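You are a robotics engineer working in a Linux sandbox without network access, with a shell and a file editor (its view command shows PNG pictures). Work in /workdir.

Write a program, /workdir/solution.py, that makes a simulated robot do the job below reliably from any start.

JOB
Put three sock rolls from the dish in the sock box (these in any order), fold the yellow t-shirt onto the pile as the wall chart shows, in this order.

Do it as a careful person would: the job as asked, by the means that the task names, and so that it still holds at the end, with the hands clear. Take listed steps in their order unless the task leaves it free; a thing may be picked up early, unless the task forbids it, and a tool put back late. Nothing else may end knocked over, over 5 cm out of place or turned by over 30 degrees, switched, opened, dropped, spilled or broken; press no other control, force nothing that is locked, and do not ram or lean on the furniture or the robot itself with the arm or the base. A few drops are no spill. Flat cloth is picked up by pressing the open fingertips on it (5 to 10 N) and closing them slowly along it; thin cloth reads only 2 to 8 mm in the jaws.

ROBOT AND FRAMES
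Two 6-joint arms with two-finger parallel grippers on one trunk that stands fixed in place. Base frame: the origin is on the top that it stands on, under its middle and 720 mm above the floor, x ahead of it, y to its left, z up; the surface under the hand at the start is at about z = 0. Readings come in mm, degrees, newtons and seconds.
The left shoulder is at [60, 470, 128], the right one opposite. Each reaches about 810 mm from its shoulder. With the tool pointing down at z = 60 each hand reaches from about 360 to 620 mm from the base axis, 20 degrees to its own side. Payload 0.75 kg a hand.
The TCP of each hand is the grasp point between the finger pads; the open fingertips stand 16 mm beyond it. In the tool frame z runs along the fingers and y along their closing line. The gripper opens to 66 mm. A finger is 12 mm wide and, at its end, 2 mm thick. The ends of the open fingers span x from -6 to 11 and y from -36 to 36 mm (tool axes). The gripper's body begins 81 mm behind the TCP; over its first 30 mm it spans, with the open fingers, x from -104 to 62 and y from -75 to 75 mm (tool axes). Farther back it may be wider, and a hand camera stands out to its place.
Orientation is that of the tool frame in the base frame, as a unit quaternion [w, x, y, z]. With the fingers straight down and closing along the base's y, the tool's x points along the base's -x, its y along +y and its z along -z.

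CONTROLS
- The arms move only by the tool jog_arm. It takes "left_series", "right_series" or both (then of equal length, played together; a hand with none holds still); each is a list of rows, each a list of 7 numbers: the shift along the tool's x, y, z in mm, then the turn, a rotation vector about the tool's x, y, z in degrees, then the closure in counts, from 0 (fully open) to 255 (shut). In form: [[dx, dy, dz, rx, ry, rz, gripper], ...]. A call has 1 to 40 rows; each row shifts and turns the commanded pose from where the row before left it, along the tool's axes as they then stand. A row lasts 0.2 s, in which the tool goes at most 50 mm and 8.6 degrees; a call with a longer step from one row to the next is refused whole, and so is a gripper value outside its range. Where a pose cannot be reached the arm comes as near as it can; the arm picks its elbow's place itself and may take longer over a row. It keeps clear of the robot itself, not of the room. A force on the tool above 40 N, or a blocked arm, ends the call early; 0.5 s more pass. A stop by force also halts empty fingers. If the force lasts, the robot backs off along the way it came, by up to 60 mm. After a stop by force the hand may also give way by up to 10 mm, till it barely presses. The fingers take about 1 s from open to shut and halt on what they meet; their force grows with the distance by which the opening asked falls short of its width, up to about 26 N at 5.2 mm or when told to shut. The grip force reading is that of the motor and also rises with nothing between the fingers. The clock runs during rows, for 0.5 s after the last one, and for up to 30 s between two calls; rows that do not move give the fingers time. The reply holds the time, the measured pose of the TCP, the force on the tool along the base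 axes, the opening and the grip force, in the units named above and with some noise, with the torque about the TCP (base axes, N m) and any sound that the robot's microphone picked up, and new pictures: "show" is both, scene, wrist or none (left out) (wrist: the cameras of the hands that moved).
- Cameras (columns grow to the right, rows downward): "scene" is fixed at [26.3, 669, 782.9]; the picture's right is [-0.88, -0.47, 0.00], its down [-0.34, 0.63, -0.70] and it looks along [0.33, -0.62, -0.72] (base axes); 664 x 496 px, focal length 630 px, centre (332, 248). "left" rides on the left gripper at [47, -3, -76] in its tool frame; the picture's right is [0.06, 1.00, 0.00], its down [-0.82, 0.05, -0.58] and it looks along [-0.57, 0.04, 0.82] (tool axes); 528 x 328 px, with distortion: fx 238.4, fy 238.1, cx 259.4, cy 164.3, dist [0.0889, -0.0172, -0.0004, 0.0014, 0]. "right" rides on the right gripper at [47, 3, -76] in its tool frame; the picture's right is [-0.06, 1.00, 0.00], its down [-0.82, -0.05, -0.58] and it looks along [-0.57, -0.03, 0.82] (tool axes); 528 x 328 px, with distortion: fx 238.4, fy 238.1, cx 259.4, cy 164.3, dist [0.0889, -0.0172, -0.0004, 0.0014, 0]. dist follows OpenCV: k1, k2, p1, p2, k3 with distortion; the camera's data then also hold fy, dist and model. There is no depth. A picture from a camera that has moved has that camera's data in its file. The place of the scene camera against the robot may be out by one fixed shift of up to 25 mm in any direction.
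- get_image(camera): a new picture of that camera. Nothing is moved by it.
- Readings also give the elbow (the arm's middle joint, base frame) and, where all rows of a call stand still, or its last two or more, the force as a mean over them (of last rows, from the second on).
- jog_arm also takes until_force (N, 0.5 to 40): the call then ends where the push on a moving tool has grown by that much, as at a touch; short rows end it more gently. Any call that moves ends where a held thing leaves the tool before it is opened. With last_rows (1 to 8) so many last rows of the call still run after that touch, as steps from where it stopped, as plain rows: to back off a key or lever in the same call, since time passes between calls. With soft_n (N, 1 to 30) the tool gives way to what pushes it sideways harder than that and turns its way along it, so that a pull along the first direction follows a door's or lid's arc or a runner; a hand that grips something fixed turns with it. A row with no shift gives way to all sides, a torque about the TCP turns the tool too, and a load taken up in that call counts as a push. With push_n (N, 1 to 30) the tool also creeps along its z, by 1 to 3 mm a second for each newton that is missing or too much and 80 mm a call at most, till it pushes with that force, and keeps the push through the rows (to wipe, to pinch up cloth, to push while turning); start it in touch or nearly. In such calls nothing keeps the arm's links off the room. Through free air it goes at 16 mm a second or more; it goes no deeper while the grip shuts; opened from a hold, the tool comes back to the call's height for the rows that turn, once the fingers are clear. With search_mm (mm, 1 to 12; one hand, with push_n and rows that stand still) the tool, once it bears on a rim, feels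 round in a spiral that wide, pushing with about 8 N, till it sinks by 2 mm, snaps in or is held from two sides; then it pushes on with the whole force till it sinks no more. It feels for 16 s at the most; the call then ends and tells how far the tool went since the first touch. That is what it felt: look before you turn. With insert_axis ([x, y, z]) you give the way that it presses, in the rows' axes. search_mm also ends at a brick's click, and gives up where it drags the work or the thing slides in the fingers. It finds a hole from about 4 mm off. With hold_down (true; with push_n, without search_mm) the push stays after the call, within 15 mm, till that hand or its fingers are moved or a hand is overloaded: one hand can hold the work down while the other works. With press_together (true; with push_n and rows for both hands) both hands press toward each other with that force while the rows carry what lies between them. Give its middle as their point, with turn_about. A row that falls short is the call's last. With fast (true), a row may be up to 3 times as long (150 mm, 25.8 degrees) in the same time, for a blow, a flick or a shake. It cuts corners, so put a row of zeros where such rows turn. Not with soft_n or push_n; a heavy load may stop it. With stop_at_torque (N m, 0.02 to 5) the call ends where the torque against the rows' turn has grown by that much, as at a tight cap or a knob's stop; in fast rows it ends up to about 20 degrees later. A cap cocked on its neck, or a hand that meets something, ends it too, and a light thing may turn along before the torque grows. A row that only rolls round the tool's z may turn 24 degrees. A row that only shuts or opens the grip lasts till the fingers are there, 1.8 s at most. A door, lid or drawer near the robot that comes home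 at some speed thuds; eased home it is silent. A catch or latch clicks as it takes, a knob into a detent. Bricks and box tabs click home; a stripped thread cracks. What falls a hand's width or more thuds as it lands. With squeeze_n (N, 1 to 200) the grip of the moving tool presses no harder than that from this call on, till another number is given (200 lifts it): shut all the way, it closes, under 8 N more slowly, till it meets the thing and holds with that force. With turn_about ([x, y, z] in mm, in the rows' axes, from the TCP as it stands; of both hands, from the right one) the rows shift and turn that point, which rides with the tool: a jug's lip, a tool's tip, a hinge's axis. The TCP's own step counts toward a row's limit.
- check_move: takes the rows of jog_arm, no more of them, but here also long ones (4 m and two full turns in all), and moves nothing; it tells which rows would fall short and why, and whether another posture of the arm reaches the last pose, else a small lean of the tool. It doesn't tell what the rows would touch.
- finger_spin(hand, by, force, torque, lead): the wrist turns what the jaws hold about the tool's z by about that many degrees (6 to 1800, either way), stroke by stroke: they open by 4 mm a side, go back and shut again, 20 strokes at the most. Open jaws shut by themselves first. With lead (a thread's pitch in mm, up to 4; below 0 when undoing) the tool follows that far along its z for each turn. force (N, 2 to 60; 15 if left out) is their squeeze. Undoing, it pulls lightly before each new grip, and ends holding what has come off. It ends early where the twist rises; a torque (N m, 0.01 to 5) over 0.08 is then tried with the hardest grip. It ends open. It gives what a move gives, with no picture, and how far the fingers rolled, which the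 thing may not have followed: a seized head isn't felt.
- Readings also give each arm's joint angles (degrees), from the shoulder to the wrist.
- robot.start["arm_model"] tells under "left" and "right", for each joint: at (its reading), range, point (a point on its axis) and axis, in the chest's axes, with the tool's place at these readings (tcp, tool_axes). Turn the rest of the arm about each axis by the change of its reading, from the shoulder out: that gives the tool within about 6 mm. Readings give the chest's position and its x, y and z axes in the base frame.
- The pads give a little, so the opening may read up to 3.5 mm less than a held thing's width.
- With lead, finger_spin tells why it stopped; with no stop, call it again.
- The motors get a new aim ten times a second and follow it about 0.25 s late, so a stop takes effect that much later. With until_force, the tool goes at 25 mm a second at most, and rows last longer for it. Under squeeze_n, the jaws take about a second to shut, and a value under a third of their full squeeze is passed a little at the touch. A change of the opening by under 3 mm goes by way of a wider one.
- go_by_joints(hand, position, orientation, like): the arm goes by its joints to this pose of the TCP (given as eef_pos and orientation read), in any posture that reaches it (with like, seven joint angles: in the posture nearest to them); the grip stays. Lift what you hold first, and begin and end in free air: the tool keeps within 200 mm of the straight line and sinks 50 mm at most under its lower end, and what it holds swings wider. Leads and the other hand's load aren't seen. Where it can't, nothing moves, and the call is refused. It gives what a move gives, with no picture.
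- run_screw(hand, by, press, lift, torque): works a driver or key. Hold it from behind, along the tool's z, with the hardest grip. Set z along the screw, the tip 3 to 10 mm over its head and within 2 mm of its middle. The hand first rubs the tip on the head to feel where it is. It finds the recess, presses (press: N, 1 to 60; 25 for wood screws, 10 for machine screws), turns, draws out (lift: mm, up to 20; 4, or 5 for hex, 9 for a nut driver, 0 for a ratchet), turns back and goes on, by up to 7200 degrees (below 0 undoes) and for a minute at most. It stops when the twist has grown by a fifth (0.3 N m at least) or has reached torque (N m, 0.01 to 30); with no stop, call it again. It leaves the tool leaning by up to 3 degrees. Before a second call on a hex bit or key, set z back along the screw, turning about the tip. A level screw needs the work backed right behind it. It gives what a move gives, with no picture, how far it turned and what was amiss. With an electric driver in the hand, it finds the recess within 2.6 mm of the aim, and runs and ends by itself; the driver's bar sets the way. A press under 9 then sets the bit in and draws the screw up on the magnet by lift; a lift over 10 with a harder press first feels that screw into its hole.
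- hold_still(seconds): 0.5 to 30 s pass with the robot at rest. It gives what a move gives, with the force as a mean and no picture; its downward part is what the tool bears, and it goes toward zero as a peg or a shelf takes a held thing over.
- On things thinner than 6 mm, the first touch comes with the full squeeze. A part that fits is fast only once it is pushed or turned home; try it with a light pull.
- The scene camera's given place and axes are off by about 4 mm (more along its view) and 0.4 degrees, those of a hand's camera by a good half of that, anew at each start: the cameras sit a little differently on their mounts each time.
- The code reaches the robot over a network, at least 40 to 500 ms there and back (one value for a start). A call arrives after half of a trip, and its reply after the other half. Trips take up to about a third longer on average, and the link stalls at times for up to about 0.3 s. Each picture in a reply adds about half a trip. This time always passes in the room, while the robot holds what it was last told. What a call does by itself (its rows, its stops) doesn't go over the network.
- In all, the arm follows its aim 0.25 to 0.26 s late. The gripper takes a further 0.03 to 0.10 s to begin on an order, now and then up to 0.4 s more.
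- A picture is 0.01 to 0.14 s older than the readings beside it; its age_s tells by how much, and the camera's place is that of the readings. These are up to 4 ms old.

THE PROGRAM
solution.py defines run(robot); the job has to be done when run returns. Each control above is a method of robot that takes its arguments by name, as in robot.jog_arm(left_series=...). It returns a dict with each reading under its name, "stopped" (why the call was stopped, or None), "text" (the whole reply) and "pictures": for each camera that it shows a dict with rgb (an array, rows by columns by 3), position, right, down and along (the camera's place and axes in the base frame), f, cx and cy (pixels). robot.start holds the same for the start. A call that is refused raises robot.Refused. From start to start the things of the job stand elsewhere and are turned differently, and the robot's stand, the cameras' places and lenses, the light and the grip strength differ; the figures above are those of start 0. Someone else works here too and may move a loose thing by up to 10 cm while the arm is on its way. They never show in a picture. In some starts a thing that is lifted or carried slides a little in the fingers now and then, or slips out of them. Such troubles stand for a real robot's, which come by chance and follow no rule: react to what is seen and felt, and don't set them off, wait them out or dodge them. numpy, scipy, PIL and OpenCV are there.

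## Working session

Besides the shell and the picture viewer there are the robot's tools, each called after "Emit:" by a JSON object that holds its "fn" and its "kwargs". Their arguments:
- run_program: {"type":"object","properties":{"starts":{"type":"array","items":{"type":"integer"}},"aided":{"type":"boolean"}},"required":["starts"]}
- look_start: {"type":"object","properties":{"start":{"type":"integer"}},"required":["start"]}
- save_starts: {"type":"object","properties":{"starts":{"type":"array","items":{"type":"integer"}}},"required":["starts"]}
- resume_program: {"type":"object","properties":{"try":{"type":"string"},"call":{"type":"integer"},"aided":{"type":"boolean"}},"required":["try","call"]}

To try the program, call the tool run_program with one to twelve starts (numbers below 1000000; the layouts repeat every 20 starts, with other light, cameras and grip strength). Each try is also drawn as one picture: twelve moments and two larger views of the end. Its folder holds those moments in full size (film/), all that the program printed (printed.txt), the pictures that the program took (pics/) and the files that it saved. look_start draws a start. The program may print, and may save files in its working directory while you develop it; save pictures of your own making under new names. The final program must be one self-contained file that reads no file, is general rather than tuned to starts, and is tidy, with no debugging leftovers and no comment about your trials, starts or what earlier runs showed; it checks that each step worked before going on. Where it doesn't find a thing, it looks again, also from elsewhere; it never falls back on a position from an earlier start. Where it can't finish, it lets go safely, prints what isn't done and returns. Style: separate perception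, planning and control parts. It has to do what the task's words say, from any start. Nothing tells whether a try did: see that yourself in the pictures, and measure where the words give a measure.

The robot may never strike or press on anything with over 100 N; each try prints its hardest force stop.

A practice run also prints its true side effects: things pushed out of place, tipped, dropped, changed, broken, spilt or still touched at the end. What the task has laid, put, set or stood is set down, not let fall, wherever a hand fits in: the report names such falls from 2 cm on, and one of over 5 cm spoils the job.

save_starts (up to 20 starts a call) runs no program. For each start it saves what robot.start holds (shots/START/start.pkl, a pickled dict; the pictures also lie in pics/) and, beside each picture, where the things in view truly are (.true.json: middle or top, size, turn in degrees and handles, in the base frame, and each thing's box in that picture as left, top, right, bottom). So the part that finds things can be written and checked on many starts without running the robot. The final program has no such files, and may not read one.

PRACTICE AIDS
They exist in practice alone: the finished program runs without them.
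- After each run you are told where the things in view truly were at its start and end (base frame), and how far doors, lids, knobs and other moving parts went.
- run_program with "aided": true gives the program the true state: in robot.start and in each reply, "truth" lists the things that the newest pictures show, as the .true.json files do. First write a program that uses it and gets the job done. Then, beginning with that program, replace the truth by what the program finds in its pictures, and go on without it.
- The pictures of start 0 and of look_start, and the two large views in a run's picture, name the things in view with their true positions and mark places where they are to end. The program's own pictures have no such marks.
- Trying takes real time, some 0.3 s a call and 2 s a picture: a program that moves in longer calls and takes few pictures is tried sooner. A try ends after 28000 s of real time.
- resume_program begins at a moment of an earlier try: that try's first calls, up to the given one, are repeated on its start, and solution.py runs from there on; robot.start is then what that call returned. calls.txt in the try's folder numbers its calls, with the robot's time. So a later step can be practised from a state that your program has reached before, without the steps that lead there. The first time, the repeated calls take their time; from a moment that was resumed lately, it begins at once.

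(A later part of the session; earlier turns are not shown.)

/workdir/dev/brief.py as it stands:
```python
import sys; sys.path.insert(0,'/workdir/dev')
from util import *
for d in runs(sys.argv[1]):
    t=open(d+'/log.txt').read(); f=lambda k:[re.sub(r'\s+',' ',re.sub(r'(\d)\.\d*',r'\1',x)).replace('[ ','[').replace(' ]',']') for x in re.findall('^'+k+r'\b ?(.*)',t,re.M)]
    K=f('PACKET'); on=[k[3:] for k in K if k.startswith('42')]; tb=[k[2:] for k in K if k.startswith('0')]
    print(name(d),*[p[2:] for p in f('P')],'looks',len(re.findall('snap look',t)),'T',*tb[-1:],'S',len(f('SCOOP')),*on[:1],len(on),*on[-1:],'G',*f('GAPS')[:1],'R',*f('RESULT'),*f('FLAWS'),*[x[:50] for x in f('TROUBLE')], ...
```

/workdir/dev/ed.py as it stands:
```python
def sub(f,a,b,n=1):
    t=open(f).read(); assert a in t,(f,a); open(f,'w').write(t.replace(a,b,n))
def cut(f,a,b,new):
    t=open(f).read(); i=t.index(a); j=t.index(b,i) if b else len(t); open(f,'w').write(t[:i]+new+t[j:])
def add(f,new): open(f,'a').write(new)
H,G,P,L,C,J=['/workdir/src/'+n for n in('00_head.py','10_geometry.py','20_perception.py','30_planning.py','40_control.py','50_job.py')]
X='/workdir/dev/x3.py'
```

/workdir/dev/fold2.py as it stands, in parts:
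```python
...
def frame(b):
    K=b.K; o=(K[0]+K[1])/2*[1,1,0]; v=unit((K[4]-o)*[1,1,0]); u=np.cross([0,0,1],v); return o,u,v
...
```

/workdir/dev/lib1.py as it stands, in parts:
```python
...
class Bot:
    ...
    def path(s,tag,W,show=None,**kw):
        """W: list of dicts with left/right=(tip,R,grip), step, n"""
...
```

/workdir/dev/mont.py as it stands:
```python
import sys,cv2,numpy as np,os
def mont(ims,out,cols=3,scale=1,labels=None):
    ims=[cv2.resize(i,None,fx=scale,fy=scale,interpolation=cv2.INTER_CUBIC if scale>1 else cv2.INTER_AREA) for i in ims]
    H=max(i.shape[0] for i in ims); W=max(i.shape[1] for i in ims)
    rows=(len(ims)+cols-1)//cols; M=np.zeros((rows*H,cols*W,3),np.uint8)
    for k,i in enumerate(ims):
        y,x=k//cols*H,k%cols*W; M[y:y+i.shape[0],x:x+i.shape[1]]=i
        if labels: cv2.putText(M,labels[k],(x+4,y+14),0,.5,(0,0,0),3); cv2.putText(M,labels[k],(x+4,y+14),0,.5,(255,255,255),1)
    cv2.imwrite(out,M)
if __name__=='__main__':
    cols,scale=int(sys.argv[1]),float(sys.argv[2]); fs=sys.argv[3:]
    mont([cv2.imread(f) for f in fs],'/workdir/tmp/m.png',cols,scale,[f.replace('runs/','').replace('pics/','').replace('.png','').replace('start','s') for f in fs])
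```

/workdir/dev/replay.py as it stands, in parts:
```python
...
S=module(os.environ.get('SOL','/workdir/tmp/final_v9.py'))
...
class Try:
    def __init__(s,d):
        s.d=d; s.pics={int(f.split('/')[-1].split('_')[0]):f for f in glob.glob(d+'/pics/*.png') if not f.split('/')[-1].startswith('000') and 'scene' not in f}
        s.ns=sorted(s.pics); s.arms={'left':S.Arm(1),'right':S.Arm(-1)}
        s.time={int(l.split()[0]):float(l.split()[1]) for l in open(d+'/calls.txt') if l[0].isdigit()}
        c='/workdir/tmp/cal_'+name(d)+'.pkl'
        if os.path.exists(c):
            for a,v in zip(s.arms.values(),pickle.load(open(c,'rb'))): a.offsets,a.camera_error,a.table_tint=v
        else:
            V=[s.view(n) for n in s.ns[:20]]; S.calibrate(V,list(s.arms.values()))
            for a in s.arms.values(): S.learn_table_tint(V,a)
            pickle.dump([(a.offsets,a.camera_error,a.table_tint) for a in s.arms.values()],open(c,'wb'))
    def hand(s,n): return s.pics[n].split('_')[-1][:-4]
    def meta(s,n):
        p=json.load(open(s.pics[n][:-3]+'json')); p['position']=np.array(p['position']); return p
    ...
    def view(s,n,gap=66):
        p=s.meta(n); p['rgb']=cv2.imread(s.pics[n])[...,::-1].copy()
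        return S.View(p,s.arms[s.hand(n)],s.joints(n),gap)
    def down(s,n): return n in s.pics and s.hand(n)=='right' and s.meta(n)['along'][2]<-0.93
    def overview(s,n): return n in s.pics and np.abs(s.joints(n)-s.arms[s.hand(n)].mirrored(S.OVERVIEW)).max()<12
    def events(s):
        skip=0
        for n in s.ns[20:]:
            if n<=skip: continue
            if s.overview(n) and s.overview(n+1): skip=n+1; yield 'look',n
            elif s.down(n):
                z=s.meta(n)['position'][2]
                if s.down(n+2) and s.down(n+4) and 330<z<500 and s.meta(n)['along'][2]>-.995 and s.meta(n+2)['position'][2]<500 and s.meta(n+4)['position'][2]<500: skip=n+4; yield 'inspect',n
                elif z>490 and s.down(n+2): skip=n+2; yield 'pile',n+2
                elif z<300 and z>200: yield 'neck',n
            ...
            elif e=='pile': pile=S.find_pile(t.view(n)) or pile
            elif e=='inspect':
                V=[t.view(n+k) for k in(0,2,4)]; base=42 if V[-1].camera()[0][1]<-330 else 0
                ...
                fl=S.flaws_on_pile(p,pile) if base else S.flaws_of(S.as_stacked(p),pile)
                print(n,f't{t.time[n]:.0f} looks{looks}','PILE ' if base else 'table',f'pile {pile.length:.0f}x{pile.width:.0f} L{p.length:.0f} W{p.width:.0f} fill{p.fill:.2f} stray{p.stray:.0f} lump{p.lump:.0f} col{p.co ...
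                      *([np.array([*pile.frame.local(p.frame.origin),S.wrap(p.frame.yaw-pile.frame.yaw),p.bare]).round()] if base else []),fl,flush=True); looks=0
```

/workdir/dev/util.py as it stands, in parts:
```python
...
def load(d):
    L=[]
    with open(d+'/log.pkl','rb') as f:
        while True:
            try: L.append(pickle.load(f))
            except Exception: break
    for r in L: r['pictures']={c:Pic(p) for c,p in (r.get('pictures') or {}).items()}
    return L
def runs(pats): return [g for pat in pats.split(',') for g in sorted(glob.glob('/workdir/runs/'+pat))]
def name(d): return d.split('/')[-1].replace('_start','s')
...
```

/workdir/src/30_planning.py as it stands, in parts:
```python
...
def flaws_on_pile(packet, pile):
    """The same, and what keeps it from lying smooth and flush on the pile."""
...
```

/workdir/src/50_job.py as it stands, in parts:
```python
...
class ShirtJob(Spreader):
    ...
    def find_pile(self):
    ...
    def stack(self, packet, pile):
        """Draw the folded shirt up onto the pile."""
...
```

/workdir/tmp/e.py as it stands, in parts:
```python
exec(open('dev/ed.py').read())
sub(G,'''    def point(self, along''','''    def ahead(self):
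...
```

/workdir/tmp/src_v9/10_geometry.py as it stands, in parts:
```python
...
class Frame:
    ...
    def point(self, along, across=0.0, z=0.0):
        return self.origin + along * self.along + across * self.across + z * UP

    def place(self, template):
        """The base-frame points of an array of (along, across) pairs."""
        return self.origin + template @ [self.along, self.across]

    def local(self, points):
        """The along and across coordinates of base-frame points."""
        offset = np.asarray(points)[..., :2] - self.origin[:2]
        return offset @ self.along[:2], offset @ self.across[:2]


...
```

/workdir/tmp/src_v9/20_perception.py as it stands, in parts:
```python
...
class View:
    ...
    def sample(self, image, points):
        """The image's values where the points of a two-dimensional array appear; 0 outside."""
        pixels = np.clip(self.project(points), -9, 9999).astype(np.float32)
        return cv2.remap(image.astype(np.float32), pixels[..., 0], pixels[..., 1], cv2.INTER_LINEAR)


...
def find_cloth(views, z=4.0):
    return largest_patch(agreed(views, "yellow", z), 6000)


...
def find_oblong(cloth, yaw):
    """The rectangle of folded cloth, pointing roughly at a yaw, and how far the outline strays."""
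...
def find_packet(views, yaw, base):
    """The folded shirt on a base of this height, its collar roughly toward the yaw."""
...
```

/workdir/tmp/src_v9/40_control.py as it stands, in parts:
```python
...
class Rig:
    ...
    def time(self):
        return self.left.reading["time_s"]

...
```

```bash
cd /workdir; wc -l runs/037_start2242/calls.txt; tail -5 runs/037_start2242/calls.txt;  python3 - <<'E'
import sys; sys.path.insert(0,'dev')
from replay import *
t=Try('/workdir/runs/037_start2242')
for n in t.ns[-45:]: print(n,t.hand(n),t.meta(n)['position'],t.meta(n)['along'],t.overview(n))
E
```

```text
202 runs/037_start2242/calls.txt
198 393.1 s get_image
199 394.6 s jog_arm
200 394.8 s get_image
201 396.1 s jog_arm
202 396.2 s get_image
80 right [161.9 -93.1 419.3] [0.2369, 0.7045, -0.6689] False
85 left [407.5 266.8 528.3] [-0.02, 0.0242, -0.9995] False
88 left [200.  288.6 689.6] [0.1775, -0.4862, -0.8557] True
89 right [ 188.1 -290.9  697.5] [0.1699, 0.5166, -0.8392] True
92 left [212.4  88.4 192.9] [0.3507, -0.7263, -0.5912] False
93 right [ 291.7 -200.6  198.4] [0.561, 0.584, -0.5867] False
105 left [193.7 287.  694.8] [0.1803, -0.4889, -0.8535] True
106 right [ 188.2 -290.   698. ] [0.1662, 0.5195, -0.8381] True
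108 left [283.5 162.2 149.8] [-0.0534, -0.7235, -0.6882] False
110 right [ 248.8 -235.   149.6] [0.1142, 0.749, -0.6527] False
119 left [197.4 287.2 685.9] [0.1726, -0.4872, -0.856] True
120 right [ 188.4 -288.   693.2] [0.1657, 0.52, -0.838] True
122 right [524.  -38.7 225.2] [-0.022, 0.0081, -0.9997] False
125 right [ 417.2 -250.   161.1] [0.5746, -0.0354, -0.8177] False
130 right [410.3 -94.9 125.8] [0.5708, -0.0436, -0.82] False
132 right [409.4 -83.1 125.8] [0.5683, -0.0466, -0.8215] False
137 right [ 121.7 -220.9  158.7] [0.5789, -0.0417, -0.8143] False
143 right [ 116.3 -119.1  106.7] [0.5814, -0.0511, -0.8121] False
145 right [115.8 -95.  105.6] [0.5814, -0.053, -0.8119] False
150 left [404.3 105.3 152.8] [0.6041, 0.0786, -0.793] False
155 left [384.  -18.2 103.4] [0.7975, -0.0594, -0.6005] False
159 left [116.1  85.  147.7] [0.6264, 0.0455, -0.7782] False
165 left [105.9 -51.1 104.5] [0.6314, 0.0439, -0.7742] False
169 left [196.4 284.  695.7] [0.1757, -0.4876, -0.8552] True
170 right [ 185.3 -292.5  697.5] [0.1695, 0.5195, -0.8374] True
172 left [519.   95.9 110. ] [0.0491, -0.9243, -0.3784] False
173 right [ 553.1 -196.1  127.8] [-0.1442, 0.8737, -0.4646] False
182 right [ 558.6 -199.1  135. ] [-0.1102, 0.8839, -0.4546] False
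192 left [191.9 298.1 691. ] [0.1849, -0.5033, -0.8441] True
193 right [ 187.8 -294.5  692.4] [0.1686, 0.5303, -0.8308] True
195 right [ 406.8 -408.3  532.9] [-0.0085, 0.0491, -0.9987] False
197 right [ 318.9 -408.6  435.3] [-0.0098, 0.0477, -0.9988] False
204 left [187.  299.8 693.2] [0.194, -0.505, -0.841] True
205 right [ 186.6 -296.6  696. ] [0.1711, 0.5313, -0.8297] True
207 right [318.6 -51.  406.8] [-0.0203, 0.088, -0.996] False
209 right [320.1  34.5 389.4] [-0.0236, -0.0978, -0.9949] False
211 right [319.8 -23.1 405.7] [-0.0229, 0.0117, -0.9997] False
213 right [ 406.9 -410.5  535.2] [-0.0067, 0.0545, -0.9985] False
215 right [ 323.5 -410.9  435. ] [-0.0074, 0.0528, -0.9986] False
227 right [ 293.1 -431.6  441.9] [0.0442, 0.1067, -0.9933] False
229 right [ 373.4 -362.4  423.1] [-0.1691, -0.0939, -0.9811] False
231 right [ 314.7 -415.1  439. ] [-0.0032, 0.05, -0.9987] False
236 right [ 297.3 -428.9  445.8] [0.0501, 0.1023, -0.9935] False
238 right [ 375.1 -357.5  426.3] [-0.1649, -0.0942, -0.9818] False
240 right [ 315.4 -408.6  443. ] [-0.0048, 0.0501, -0.9987] False
```

```bash
cd /workdir; python3 - <<'E'
exec(open('dev/ed.py').read())
R='/workdir/dev/replay.py'
sub(R," and s.meta(n)['along'][2]>-.995","")
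sub(R,"f't{t.time[n]:.0f} looks{looks}'","f't{t.shot[n][1]:.0f} c{t.shot[n][0]} looks{looks}'")
sub(R,"        c='/workdir/tmp/cal_'","        s.shot=dict(zip(s.ns,[(int(l.split()[0]),float(l.split()[1])) for l in open(d+'/calls.txt') if 'get_image' in l]))\n        c='/workdir/tmp/cal_'")
E
export OMP_NUM_THREADS=1 OPENBLAS_NUM_THREADS=1; (python3 dev/replay.py '037_start22*,037_start2305' > tmp/a.txt 2>&1 &  python3 dev/replay.py '037_start23[2-9]*,037_start24*' > tmp/b.txt 2>&1; wait); cat tmp/a.txt tmp/b.txt
```

```text
== 037s2200
266 t497 c226 looks10 table pile 227x190 L219 W193 fill0.97 stray14 lump11 col-2 []
488 t1007 c435 looks14 table pile 226x190 L222 W190 fill0.98 stray10 lump9 col0 []
514 t1064 c460 looks0 PILE  pile 226x190 L221 W192 fill0.98 stray11 lump6 col0 [-3.  4.  3.  0.] []
== 037s2221
269 t536 c227 looks11 table pile 225x189 L238 W191 fill0.95 stray13 lump20 col-6 []
287 t576 c244 looks0 PILE  pile 225x189 L227 W204 fill0.97 stray17 lump16 col6 [ 2. -0. -4.  0.] ['something sticks out']
296 t600 c252 looks0 PILE  pile 225x189 L227 W204 fill0.97 stray17 lump13 col8 [ 1. -0. -4.  0.] ['something sticks out']
305 t623 c260 looks0 PILE  pile 225x189 L228 W206 fill0.96 stray17 lump12 col2 [ 1.  0. -3.  0.] ['something sticks out']
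313 t647 c268 looks0 PILE  pile 225x189 L226 W205 fill0.97 stray14 lump9 col2 [ 0.  0. -3.  0.] []
== 037s2242
207 t335 c172 looks6 table pile 226x191 L222 W184 fill0.98 stray9 lump18 col-4 []
227 t372 c190 looks0 PILE  pile 226x190 L219 W189 fill0.97 stray10 lump18 col-10 [8. 6. 2. 0.] ['it is not smooth']
236 t393 c198 looks0 PILE  pile 226x190 L219 W190 fill0.97 stray11 lump8 col-10 [8. 5. 2. 0.] []
== 037s2263
268 t555 c225 looks11 table pile 227x190 L233 W195 fill0.96 stray13 lump19 col-6 []
286 t595 c242 looks0 PILE  pile 228x190 L224 W194 fill0.95 stray16 lump16 col-8 [ 1.  5. -2. 76.] ['something sticks out']
295 t618 c250 looks0 PILE  pile 228x190 L225 W193 fill0.96 stray16 lump11 col-6 [ -0.   4.  -4. 100.] ['something sticks out']
642 t1556 c580 looks23 table pile 227x190 L222 W186 fill0.99 stray9 lump16 col-6 []
659 t1596 c597 looks0 PILE  pile 227x190 L222 W191 fill0.98 stray15 lump17 col-4 [ 6. -1. -0.  0.] ['it is not smooth']
668 t1619 c605 looks0 PILE  pile 227x190 L222 W191 fill0.98 stray15 lump11 col-4 [ 5. -1. -0.  0.] []
676 t1642 c613 looks0 PILE  pile 227x190 L222 W192 fill0.98 stray13 lump10 col-4 [ 6. -1.  0.  0.] []
== 037s2284
269 t479 c229 looks11 table pile 227x189 L218 W182 fill0.98 stray10 lump18 col-8 []
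287 t514 c246 looks0 PILE  pile 227x189 L212 W188 fill0.96 stray20 lump17 col-12 [ -1.   1.   7. 116.] ['something sticks out']
296 t534 c254 looks0 PILE  pile 227x189 L212 W188 fill0.95 stray20 lump16 col-14 [ -2.   2.   7. 132.] ['something sticks out']
305 t555 c262 looks0 PILE  pile 227x189 L213 W188 fill0.96 stray18 lump7 col-12 [ -2.   1.   6. 100.] ['something sticks out']
540 t1083 c485 looks15 table pile 227x189 L212 W192 fill0.97 stray14 lump17 col4 ['its length is off']
962 t2039 c895 looks29 table pile 227x189 L214 W191 fill0.98 stray9 lump32 col4 []
980 t2075 c913 looks0 PILE  pile 226x189 L213 W200 fill0.98 stray9 lump19 col0 [ 3. -0.  2.  0.] ['it is not smooth']
988 t2096 c921 looks0 PILE  pile 226x189 L212 W199 fill0.98 stray8 lump10 col2 [ 2. -0.  1.  0.] []
996 t2116 c929 looks0 PILE  pile 226x189 L215 W200 fill0.97 stray8 lump9 col2 [ 2. -0.  1.  0.] []
== 037s2305
Traceback (most recent call last):
  File "/workdir/dev/replay.py", line 52, in <module>
    p=S.find_packet(V,pile.frame.yaw,base)
                      ^^^^^^^^^^
AttributeError: 'NoneType' object has no attribute 'frame'
== 037s2326
266 t487 c226 looks11 table pile 226x190 L217 W188 fill0.97 stray11 lump12 col-8 []
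284 t522 c243 looks0 PILE  pile 226x190 L209 W191 fill0.96 stray19 lump20 col-18 [  0.   1.   4. 100.] ['its length is off', 'something sticks out', 'it is not smooth']
293 t544 c251 looks0 PILE  pile 226x190 L209 W192 fill0.97 stray16 lump13 col-18 [ -0.   1.   3. 132.] ['something sticks out']
302 t566 c259 looks0 PILE  pile 226x190 L207 W192 fill0.98 stray11 lump10 col-16 [ -1.  -0.   3. 148.] ['its length is off']
310 t588 c267 looks0 PILE  pile 226x190 L208 W193 fill0.98 stray11 lump7 col-14 [ -2.   1.   3. 216.] ['its length is off']
538 t1118 c483 looks15 table pile 226x189 L231 W185 fill0.97 stray15 lump13 col-10 []
556 t1154 c500 looks0 PILE  pile 226x190 L224 W190 fill0.98 stray11 lump20 col-4 [-0. -1.  4.  0.] ['it is not smooth']
564 t1175 c508 looks0 PILE  pile 226x190 L224 W190 fill0.98 stray11 lump16 col-6 [-0. -1.  4.  0.] []
572 t1197 c516 looks0 PILE  pile 226x190 L225 W190 fill0.98 stray10 lump10 col-6 [ 0. -1.  4.  0.] []
== 037s2347
205 t341 c169 looks6 table pile 225x187 L226 W185 fill0.97 stray12 lump12 col6 []
225 t378 c187 looks0 PILE  pile 225x188 L221 W189 fill0.98 stray12 lump7 col2 [-1. -1.  2.  0.] []
== 037s2368
195 t346 c161 looks6 table pile 226x189 L232 W180 fill0.99 stray12 lump12 col0 []
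214 t384 c178 looks0 PILE  pile 226x189 L227 W194 fill0.96 stray16 lump16 col-12 [ 1.  4. 10.  0.] ['something sticks out', 'it lies askew']
223 t406 c186 looks0 PILE  pile 226x189 L227 W193 fill0.97 stray15 lump11 col-10 [0. 4. 8. 0.] []
232 t428 c194 looks0 PILE  pile 226x189 L227 W193 fill0.97 stray14 lump12 col-8 [-0.  4.  8.  0.] []
241 t450 c202 looks0 PILE  pile 226x189 L228 W194 fill0.97 stray13 lump8 col-10 [0. 4. 8. 0.] []
== 037s2389
267 t471 c227 looks11 table pile 226x188 L227 W175 fill0.99 stray9 lump12 col2 []
295 t526 c253 looks0 PILE  pile 226x189 L221 W183 fill0.98 stray17 lump8 col-4 [2. 3. 4. 0.] ['something sticks out']
969 t2106 c901 looks47 table pile 223x188 L231 W188 fill0.97 stray11 lump18 col2 []
987 t2140 c918 looks0 PILE  pile 225x188 L219 W188 fill0.99 stray8 lump17 col-4 [-3.  2.  6.  0.] ['it is not smooth']
995 t2160 c926 looks0 PILE  pile 225x188 L220 W188 fill0.99 stray7 lump8 col-2 [-2.  2.  5.  0.] []
== 037s2410
Traceback (most recent call last):
  File "/workdir/dev/replay.py", line 52, in <module>
    p=S.find_packet(V,pile.frame.yaw,base)
                      ^^^^^^^^^^
AttributeError: 'NoneType' object has no attribute 'frame'
```

```bash
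cd /workdir; sed -i "s/elif e=='inspect':/elif e=='inspect' and pile:/" dev/replay.py
export OMP_NUM_THREADS=1 OPENBLAS_NUM_THREADS=1; (python3 dev/replay.py '037_start2305' > tmp/a.txt 2>&1 &  python3 dev/replay.py '037_start24*' > tmp/b.txt 2>&1; wait); cat tmp/a.txt tmp/b.txt
python3 - <<'E'
import sys; sys.path.insert(0,'dev')
from replay import *
from mont import mont
t=Try('/workdir/runs/037_start2200')
ns=[n for n in t.ns if 266<=n<=330]
print([(n,t.hand(n)[0],t.shot[n]) for n in ns])
mont([cv2.imread(t.pics[n]) for n in ns[:20]],'tmp/m.png',4,.8,[str(n) for n in ns[:20]])
E
sed -n 226,275p runs/037_start2200/calls.txt | tr '\n' ';'
```

```text
== 037s2305
223 t363 c187 looks7 PILE  pile 227x191 L217 W181 fill0.98 stray9 lump14 col0 [  -3.  -27.    4. 3176.] ["it is off the pile's edges"]
232 t384 c195 looks0 PILE  pile 227x191 L219 W181 fill0.98 stray9 lump8 col-2 [  -2.  -28.    4. 3312.] ["it is off the pile's edges"]
453 t876 c402 looks13 PILE  pile 227x191 L222 W190 fill0.97 stray18 lump17 col-12 [9. 5. 3. 0.] ['something sticks out']
462 t897 c410 looks0 PILE  pile 227x191 L223 W190 fill0.96 stray17 lump13 col-14 [8. 6. 4. 0.] ['something sticks out']
470 t918 c418 looks0 PILE  pile 227x191 L224 W194 fill0.96 stray16 lump9 col-10 [7. 3. 3. 0.] ['something sticks out']
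624 t1272 c566 looks10 table pile 227x191 L219 W180 fill0.99 stray12 lump16 col-4 []
644 t1309 c585 looks0 PILE  pile 227x191 L212 W188 fill0.98 stray12 lump20 col-2 [-6.  5.  4. 48.] ['it is not smooth']
652 t1330 c593 looks0 PILE  pile 227x191 L212 W190 fill0.98 stray12 lump12 col0 [-6.  4.  3. 48.] []
660 t1352 c601 looks0 PILE  pile 227x191 L214 W190 fill0.98 stray12 lump10 col0 [-6.  4.  3. 56.] []
669 t1373 c609 looks0 PILE  pile 227x191 L213 W190 fill0.98 stray12 lump8 col-2 [-6.  5.  3. 56.] []
== 037s2410
== 037s2431
245 t492 c205 looks9 table pile 225x188 L233 W187 fill0.98 stray12 lump8 col0 []
264 t534 c222 looks0 PILE  pile 226x189 L225 W192 fill0.98 stray13 lump17 col-2 [ 5.  1. -0.  0.] ['it is not smooth']
273 t558 c230 looks0 PILE  pile 226x189 L225 W193 fill0.98 stray14 lump9 col-2 [ 5.  0. -0.  0.] []
[(266, 'r', (226, 497.1)), (268, 'r', (228, 498.7)), (270, 'r', (230, 500.3)), (272, 'r', (232, 504.0)), (274, 'r', (234, 505.8)), (282, 'l', (241, 524.4)), (283, 'r', (242, 524.6)), (291, 'l', (249, 542.7)), (292, 'r', (250, 543.0)), (301, 'r', (259, 570.5)), (304, 'r', (261, 572.3)), (306, 'r', (263, 573.9)), (316, 'l', (272, 605.0)), (317, 'r', (273, 605.3)), (319, 'l', (275, 612.2)), (320, 'r', (276, 612.5)), (327, 'l', (283, 636.3)), (328, 'r', (284, 636.6))]
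226 497.1 s get_image;227 498.5 s jog_arm;228 498.7 s get_image;229 500.1 s jog_arm;230 500.3 s get_image;231 503.8 s jog_arm;232 504.0 s get_image;233 505.6 s jog_arm;234 505.8 s get_image;235 511.1 s jog_arm;236 512.6 s jog_arm;237 514.7 s jog_arm;238 516.2 s jog_arm;239 519.1 s jog_arm;240 524.2 s jog_arm;241 524.4 s get_image;242 524.6 s get_image;243 529.8 s jog_arm;244 531.3 s jog_arm;245 533.4 s jog_arm;246 535.1 s jog_arm;247 537.4 s jog_arm;248 542.5 s jog_arm;249 542.7 s get_image;250 543.0 s get_image;251 548.1 s jog_arm;252 549.6 s jog_arm;253 551.8 s jog_arm;254 554.5 s jog_arm;255 555.6 s jog_arm;256 563.3 s jog_arm;257 565.6 s jog_arm;258 570.4 s jog_arm;259 570.5 s get_image;260 572.1 s jog_arm;261 572.3 s get_image;262 573.7 s jog_arm;263 573.9 s get_image;264 579.2 s jog_arm;265 581.9 s jog_arm;266 584.6 s jog_arm;267 586.4 s jog_arm;268 595.2 s jog_arm;269 596.4 s jog_arm;270 598.3 s jog_arm;271 604.8 s jog_arm;272 605.0 s get_image;273 605.3 s get_image;274 612.0 s jog_arm;275 612.2 s get_image;
```

View /workdir/tmp/m.png

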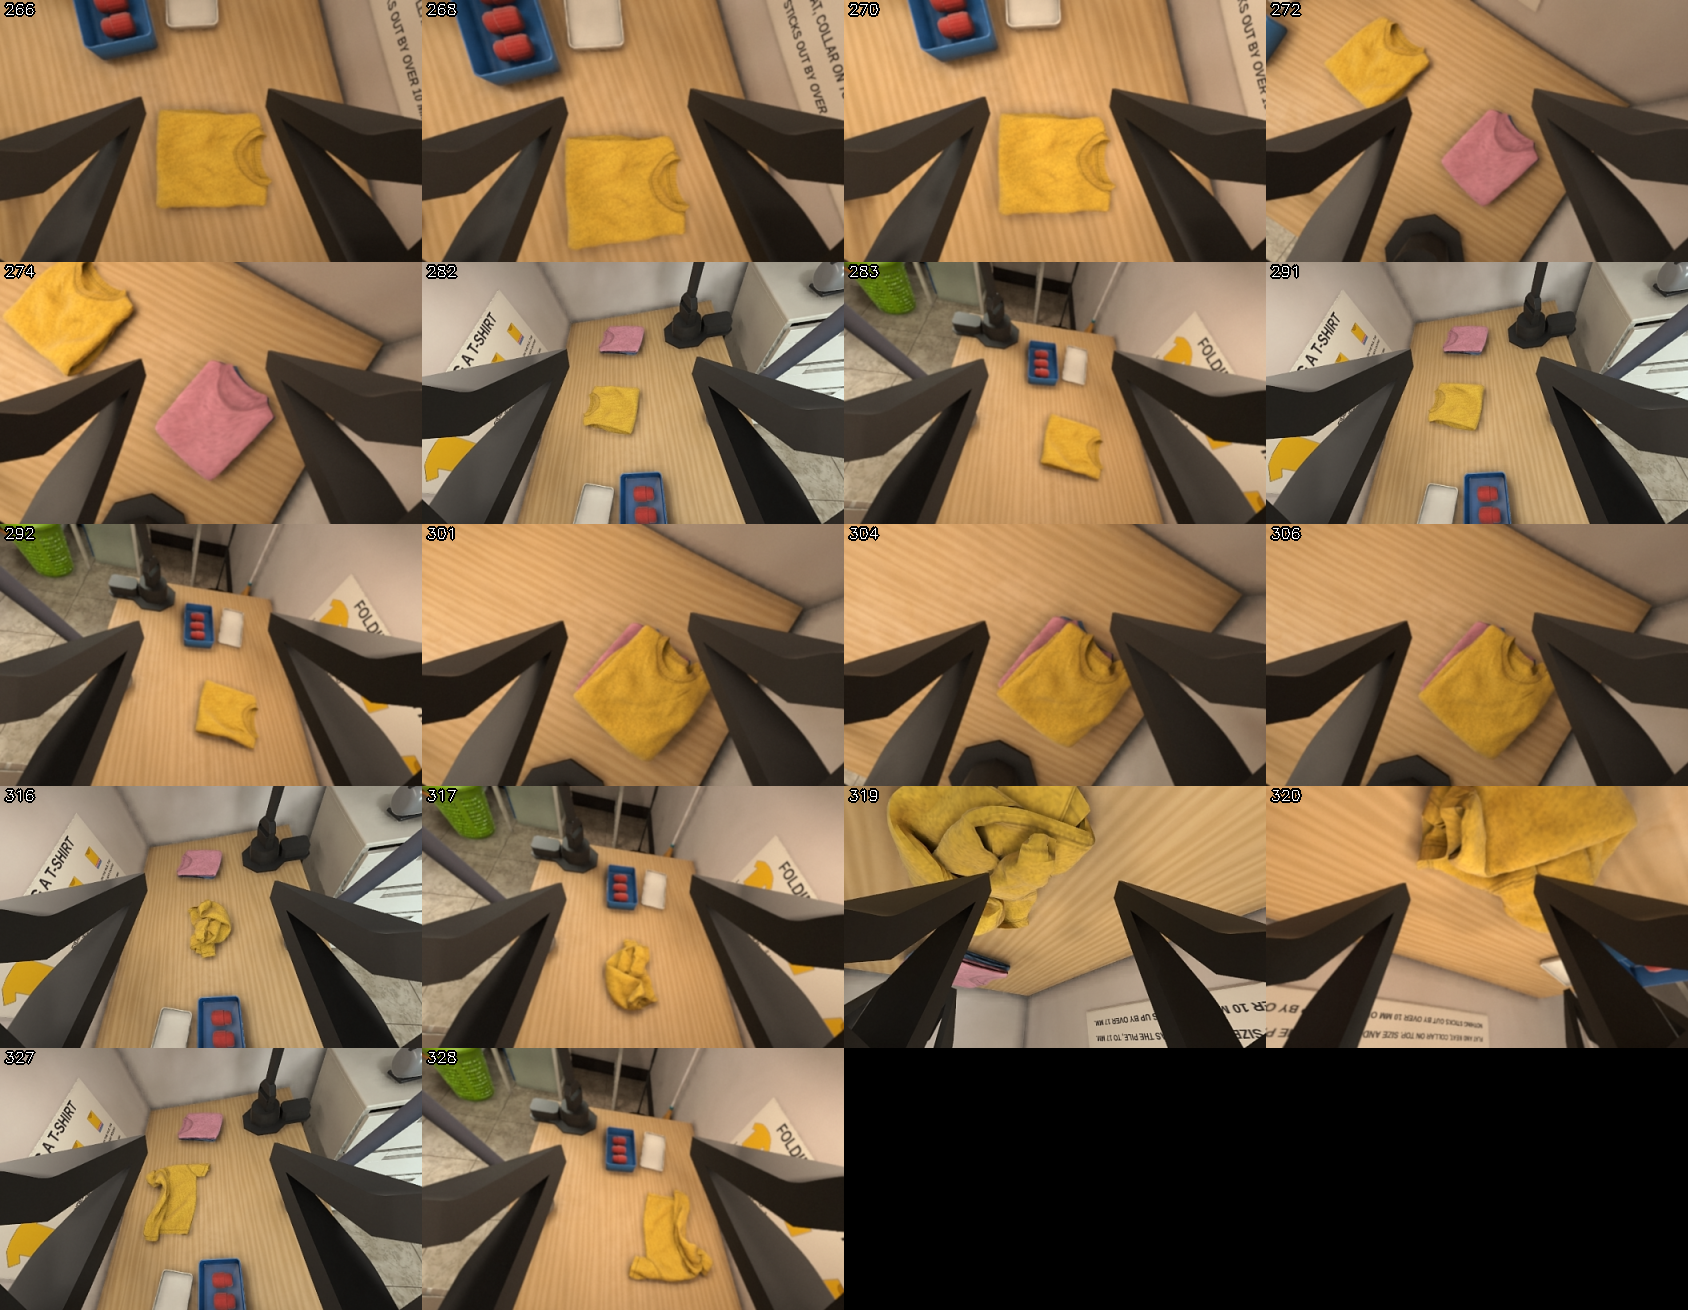

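```bash
cd /workdir; python3 - <<'E'
import sys; sys.path.insert(0,'dev')
from replay import *
from mont import mont
t=Try('/workdir/runs/037_start2200')
for e,n in t.events():
    if e=='look' and 255<n<300:
        b,st=S.find_oblong(S.find_cloth([t.view(n),t.view(n+1)]),0); print(n,b.frame.origin,round(b.frame.yaw),np.array(b[1:]))
cases=[(2263,295),(2284,305),(2305,470),(2326,310),(2389,295)]+[(s,None) for s in (2200,2221,2242,2263,2284,2305,2326,2347,2368,2389,2410,2431)]
ims=[];lab=[]
for s,n in cases:
    t=Try(f'/workdir/runs/037_start{s}'); last=t.ns[-1] if n is None else n+4
    i=t.ns.index(last); V=[t.view(k) for k in t.ns[i-2:i+1]]
    pile=None
    for k in t.ns[i::-1]:
        if t.down(k) and t.meta(k)['position'][2]<480 and t.meta(k)['position'][1]<-330:
            pile=S.find_pile(t.view(k))
            if pile: break
    p=S.find_packet(V,pile.frame.yaw,42)
    a=np.arange(150,-150,-1.); G=np.stack(np.meshgrid(a,a,indexing='ij'),-1); P=pile.frame.place(G)+[0,0,60]
    im=V[-1].sample(V[-1].rgb[...,::-1],P).astype(np.uint8).copy()
    for b,c in((pile,(255,0,255)),(p,(255,0,0))):
        C=np.array([b.frame.point(u*b.length/2,v*b.width/2) for u,v in((1,1),(1,-1),(-1,-1),(-1,1))]); al,ac=pile.frame.local(C)
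        cv2.polylines(im,[np.c_[150-ac,150-al].round().astype(np.int32)],True,c,1)
    cl=S.find_cloth(V[-1:],60); al,ac=pile.frame.local(cl.outline)
    over=np.array([al.max()-pile.length/2,-al.min()-pile.length/2,ac.max()-pile.width/2,-ac.min()-pile.width/2])
    ims.append(im); lab.append(f'{s} {"END" if n is None else "rej"} st{p.stray:.0f} L{p.length:.0f} W{p.width:.0f}')
    print(lab[-1],'lump',round(p.lump),'col',p.collar,'over',over,S.flaws_on_pile(p,pile))
    if s==2431:
        v=t.view(k); ims.append(v.sample(v.rgb[...,::-1],pile.frame.place(G)+[0,0,38]).astype(np.uint8).copy()); lab.append('pink'); cv2.rectangle(ims[-1],(int(150-pile.width/2),int(150-pile.length/2)),(int(150+pile.width/2),int(150+pile.length/2)),(255,0,255))
mont(ims,'tmp/m.png',6,1.0,lab)
E
```

```text
263 [415.3 -64.4   0. ] -10 [221.5 192.8]
282 [414.4 -76.1   0. ] -11 [223.  192.4]
291 [410.9 -91.9   0. ] -13 [224.4 189.5]
2263 rej st16 L225 W193 lump 11 col -6 over [ 6.3  0.5 12.5  0.7] ['something sticks out']
2284 rej st18 L213 W188 lump 7 col -12 over [-7.3  1.3 10.3  4.9] ['something sticks out']
2305 rej st16 L224 W194 lump 9 col -10 over [ 8.4 -5.2 11.5  1.6] ['something sticks out']
2326 rej st11 L208 W193 lump 7 col -14 over [-6.4 -3.3  9.   3.9] ['its length is off']
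2389 rej st17 L221 W183 lump 8 col -4 over [ 3.   0.8 17.  -1.9] ['something sticks out']
2200 END st11 L221 W192 lump 6 col 0 over [-1.2  4.  10.6  2.4] []
2221 END st14 L226 W205 lump 9 col 2 over [ 9.5  6.1 18.  10.1] []
2242 END st11 L219 W190 lump 8 col -10 over [ 6.9 -6.3  7.2 -1. ] []
2263 END st13 L222 W192 lump 10 col -4 over [ 9.9 -4.   3.1  8.4] []
2284 END st8 L215 W200 lump 9 col 2 over [-1.  -4.4  8.1  7.6] []
2305 END st12 L213 W190 lump 8 col -2 over [-8.   2.1 11.4  2.6] []
2326 END st10 L225 W190 lump 10 col -6 over [ 2.1  2.6 14.   7.2] []
2347 END st12 L221 W189 lump 7 col 2 over [1.5 3.8 3.4 5.5] []
2368 END st13 L228 W194 lump 8 col -10 over [ 2.7  5.7 22.5  4.4] []
2389 END st7 L220 W188 lump 8 col -2 over [0.5 6.  8.3 5.2] []
2410 END st14 L217 W187 lump 6 col 0 over [1.5 2.  8.7 1.6] []
2431 END st14 L225 W193 lump 9 col -2 over [11.3  0.9  4.4  7.1] []
```

View /workdir/tmp/m.png

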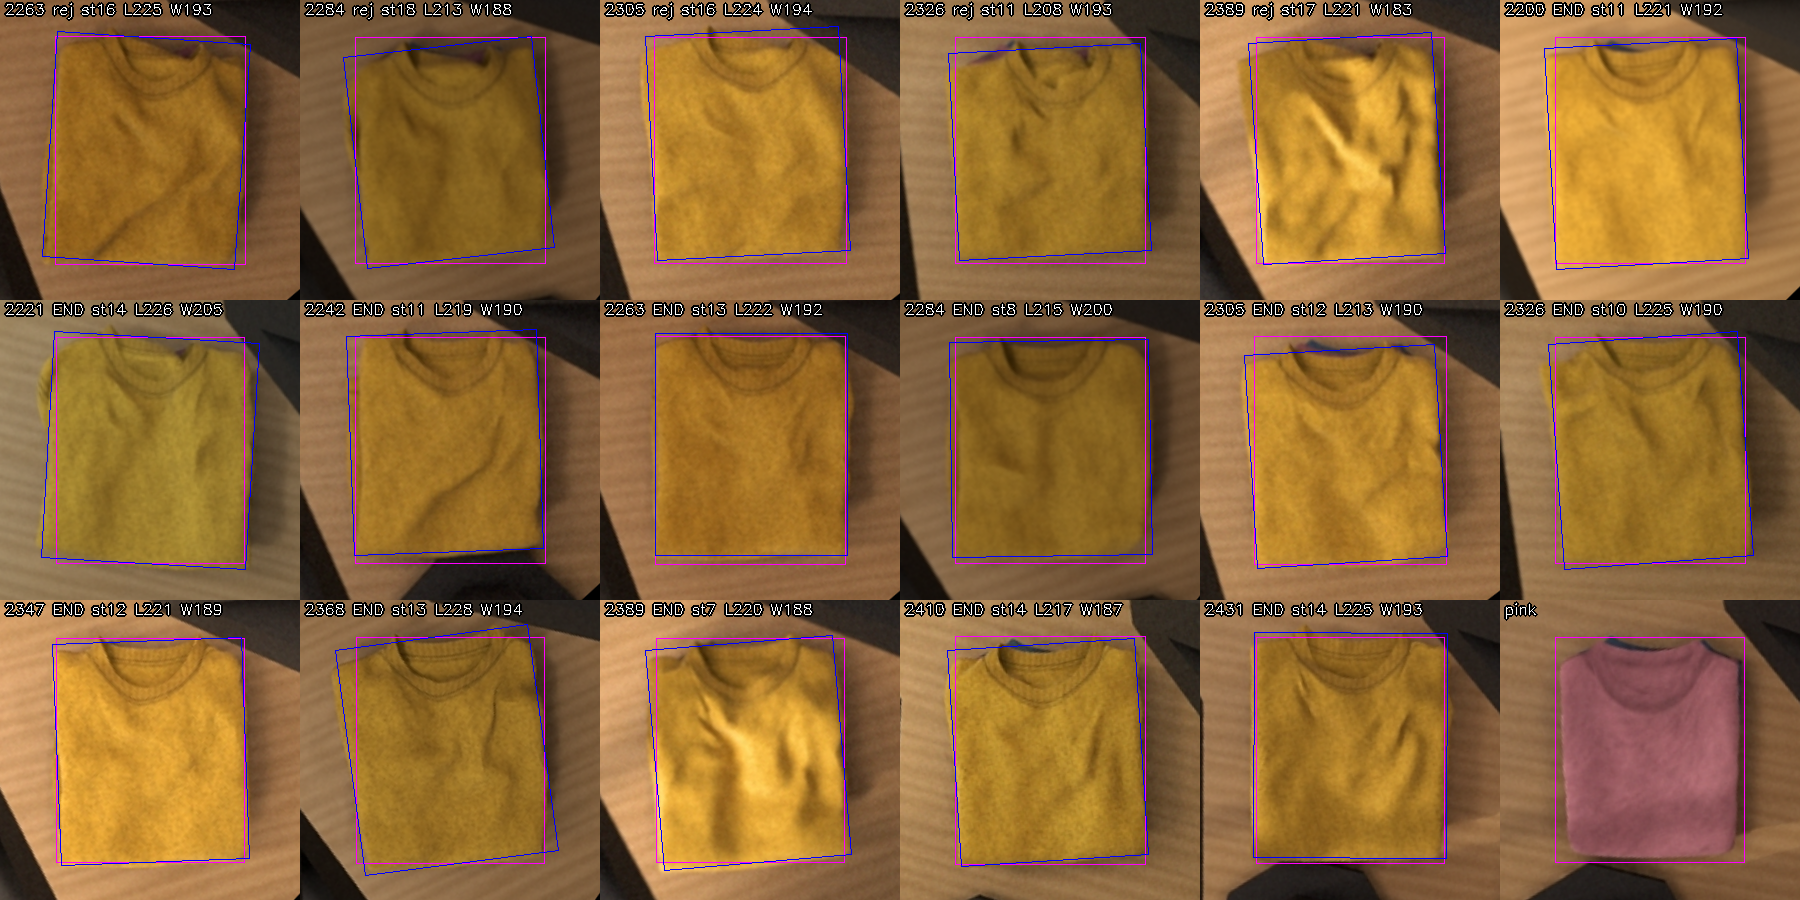

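```bash
cd /workdir; python3 - <<'E'
import sys; sys.path.insert(0,'dev')
from util import *
first=True
for d in runs('036_*'):
    L=load(d); T={}
    for r in L:
        for t in r.get('truth') or []: T[t['name']]=t
    if first: print(T['small yellow t-shirt']); print(T['folded pink t-shirt']); print(T['folded blue t-shirt']); first=False
    y,p=T['small yellow t-shirt'],T['folded pink t-shirt']
    print(name(d),y['centre'],y.get('size'),p['centre'],p.get('size'),re.findall('RESULT(.*)',open(d+'/log.txt').read()))
E
cat dev/res.py dev/x11.py dev/slide.py; python3 dev/brief.py '036_*'
```

```text
{'name': 'small yellow t-shirt', 'centre': [278.0, -435.0, 54.0], 'corners': [[382.0, -337.0, 49.0], [177.0, -346.0, 57.0], [182.0, -527.0, 51.0], [398.0, -504.0, 45.0]], 'top_z': 74.0, 'own_corners': [[341.0, -413.0, 52.0], [332.0, -448.0, 52.0], [320.0, -473.0, 58.0], [301.0, -409.0, 49.0]], 'lies_open': 0.28, 'neck': [394.0, -430.0, 43.0]}
{'name': 'folded pink t-shirt', 'centre': [282.0, -434.0, 31.0], 'size': [189.0, 229.0, 21.0], 'yaw': -93.0, 'tilt': 0, 'foot_top_z': [21.0, 42.0]}
{'name': 'folded blue t-shirt', 'centre': [287.0, -448.0, 10.0], 'size': [189.0, 229.0, 21.0], 'yaw': -97.0, 'tilt': 0, 'foot_top_z': [-2.0, 22.0]}
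036s1762 [278.0, -435.0, 54.0] None [282.0, -434.0, 31.0] [189.0, 229.0, 21.0] [' [6.6 1.1 4.8 0. ]']
036s1850 [343.0, -448.0, 54.0] None [352.0, -449.0, 31.0] [189.0, 229.0, 21.0] [' [ 2.9  2.4 -1.4  0. ]']
036s1873 [242.0, -71.0, 13.0] None [432.0, -445.0, 31.0] [189.0, 229.0, 21.0] []
036s1894 [390.0, -426.0, 55.0] None [402.0, -434.0, 31.0] [189.0, 229.0, 21.0] [' [-1.6  3.2  7.4  0. ]']
036s2005 [367.0, -440.0, 54.0] None [374.0, -440.0, 31.0] [189.0, 229.0, 21.0] [' [ 4.8 -1.  -2.7  0. ]']
036s2027 [372.0, -451.0, 55.0] None [382.0, -448.0, 31.0] [189.0, 229.0, 21.0] [' [ 3.5 -5.6  3.1  0. ]']
036s2048 [390.0, -449.0, 54.0] None [397.0, -453.0, 31.0] [189.0, 229.0, 21.0] [' [ 4.3  2.3 -2.5  0. ]']
036s2070 [376.0, -46.0, 5.0] None [352.0, -449.0, 31.0] [189.0, 229.0, 21.0] []
036s2095 [293.0, -443.0, 54.0] None [295.0, -441.0, 31.0] [189.0, 229.0, 21.0] [' [10.   1.2  3.   0. ]']
036s2117 [401.0, -456.0, 54.0] None [410.0, -452.0, 31.0] [189.0, 229.0, 21.0] [' [ 2.2 -3.9 -0.7  0. ]']
036s2159 [393.0, -441.0, 53.0] None [405.0, -439.0, 31.0] [189.0, 229.0, 21.0] [' [-1.2  2.1  2.7  0. ]']
036s2182 [283.0, -442.0, 54.0] None [282.0, -434.0, 31.0] [189.0, 229.0, 21.0] [' [ 8.6 -3.2 -0.7  0. ]']
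P=dict(roll=(140,20))
def cheat_face(job,shirt):
    if START<0: return True
    S=job.rig.robot.truth.get('small yellow t-shirt')
    if S: c=np.array(S['own_corners']); log('FACEDOWN',np.cross(S['neck']-c[0],c[1]-c[0])[2]>0,*shirt.origin[:2].round(1),round(shirt.yaw,1))
def save_state(arms):
    if START>=0: pickle.dump({'arms':[np.r_[a.offsets,a.camera_error,a.table_tint] for a in arms]},open('state.pkl','wb'))
def restore(robot,src):
    rig=Rig(robot); st=pickle.load(open('/workdir/runs/'+src+'/state.pkl','rb'))
    if START>=0: pickle.dump(st,open('state.pkl','wb'))
    for h,v in zip(rig.hands,st['arms']): h.arm.offsets,h.arm.camera_error,h.arm.table_tint=v[:6],v[6:12],v[12:]
    return ShirtJob(rig)
class Out(Exception): pass
def limit(robot,job,n):
    _l=job.look; c=[0]
    def look():
        _l(); c[0]+=1
        if START<0 or c[0]>n: raise Out()
    job.look=look

def corners(job,F,tag):
    snap('drag'); S=job.rig.robot.truth.get('small yellow t-shirt'); h=job.rig.right
    if not S: return
    C=np.array(S['corners']); a,c=Frame(h.tip,F.yaw).local(C); k=np.argsort(c)[:2]; k=k[np.argsort(-a[k])]
    log('C',round(h.attitude[2]),'z',round(h.tip[2]),'collar,fold corner',np.c_[a,c,C[:,2]][k].round().tolist(),'left',np.sort(c)[2:].round(),job.rig.robot.truth['folded pink t-shirt']['centre'])
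def run(robot):
    k=[32,38][abs(START)//20%2]; P.update(depth=k,far=k-14); log('P',0,k)
    rig=Rig(robot); rig.survey(); job=ShirtJob(rig); job.out_of_time=True
    if START>=0: limit(robot,job,11)
    try: job.run()
    except (StepFailed,Out) as t: print(t)
"""slide.py runs: how far the pink one slid, and the yellow one's edges against it"""
import sys; sys.path.insert(0,'/workdir/dev')
from util import *
for d in runs(sys.argv[1]):
    L=load(d); T={}; p0=None
    for r in L:
        if 'scoop' in r['tag']: p0=T.get('folded pink t-shirt')
        for t in r.get('truth') or []: T[t['name']]=t
    if not p0: print(name(d),'-'); continue
    y=T['small yellow t-shirt']; p=T['folded pink t-shirt']; t=open(d+'/log.txt').read()
    def loc(P,p): a=np.radians(p['yaw']+90); return (np.array(P)[...,:2]-p['centre'][:2])@np.array([[np.cos(a),np.sin(a)],[-np.sin(a),np.cos(a)]]).T
    C=loc(y['corners'],p); C=C[np.lexsort((-C[:,0],C[:,1]<0))]
    print(name(d),*re.findall(r'^P . (.*)',t,re.M),'head',round(p0['yaw']+90),'slid',loc(p['centre'],p0).round(),round(p['yaw']-p0['yaw']),'left',C[:2,1].round(),'right',C[2:,1].round(),'back',C[1::2,0].round(),'neck',loc(y['neck'],p).round(),'top',y['top_z'],*re.findall(r'^RESULT (.*)',t,re.M)[-1:])
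036s1762 32 looks 8 T [227 179 14 98 38 26 4 2] S 1 [215 179 9 99 43 26 3 0] 3 [219 181 7 98 32 25 3 4] G R [6 1 4 0] []
036s1850 32 looks 6 T [218 186 11 96 40 27 2 10] S 1 [219 193 12 96 43 28 3 12] 2 [220 192 13 96 34 28 3 12] G R [2 2 -1 0] []
036s1873 38 looks 12 T S 0 0 G R
036s1894 32 looks 6 T [226 182 7 98 39 30 3 6] S 1 [225 189 6 98 37 27 2 2] 2 [225 190 5 98 36 27 2 4] G R [-1 3 7 0] []
036s2005 32 looks 6 T [229 189 9 97 41 30 3 12] S 1 [225 198 9 97 44 27 3 12] 3 [225 196 9 97 36 26 3 14] G R [4 -1 -2 0] []
036s2027 38 looks 6 T [221 186 10 97 32 22 3 -4] S 1 [217 190 13 97 34 24 2 -6] 1 [217 190 13 97 34 24 2 -6] G R [3 -5 3 0] []
036s2048 32 looks 6 T [224 177 18 97 36 26 2 12] S 1 [220 185 11 97 39 26 3 16] 3 [221 184 9 98 36 26 3 14] G R [4 2 -2 0] [] ['right']
036s2070 38 looks 12 T S 0 0 G R the hold has slipped the hold has slipped 12
036s2095 32 looks 6 T [222 180 8 98 40 26 3 -4] S 1 [222 195 10 96 40 25 3 -2] 3 [225 195 12 96 32 24 3 -2] G R [10 1 3 0] []
036s2117 38 looks 6 T [223 189 16 95 33 24 2 -16] S 1 [219 193 11 97 37 25 2 -14] 2 [219 193 9 98 32 25 2 -12] G R [2 -3 -0 0] []
036s2159 38 looks 6 T [226 187 12 97 33 23 3 -8] S 1 [220 194 10 97 47 27 2 -10] 3 [221 193 10 98 32 23 2 -10] G R [-1 2 2 0] []
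036s2182 38 looks 6 T [220 188 12 97 40 26 3 4] S 1 [213 193 8 96 49 26 3 4] 3 [216 192 6 96 33 25 3 6] G R [8 -3 -0 0] []
```

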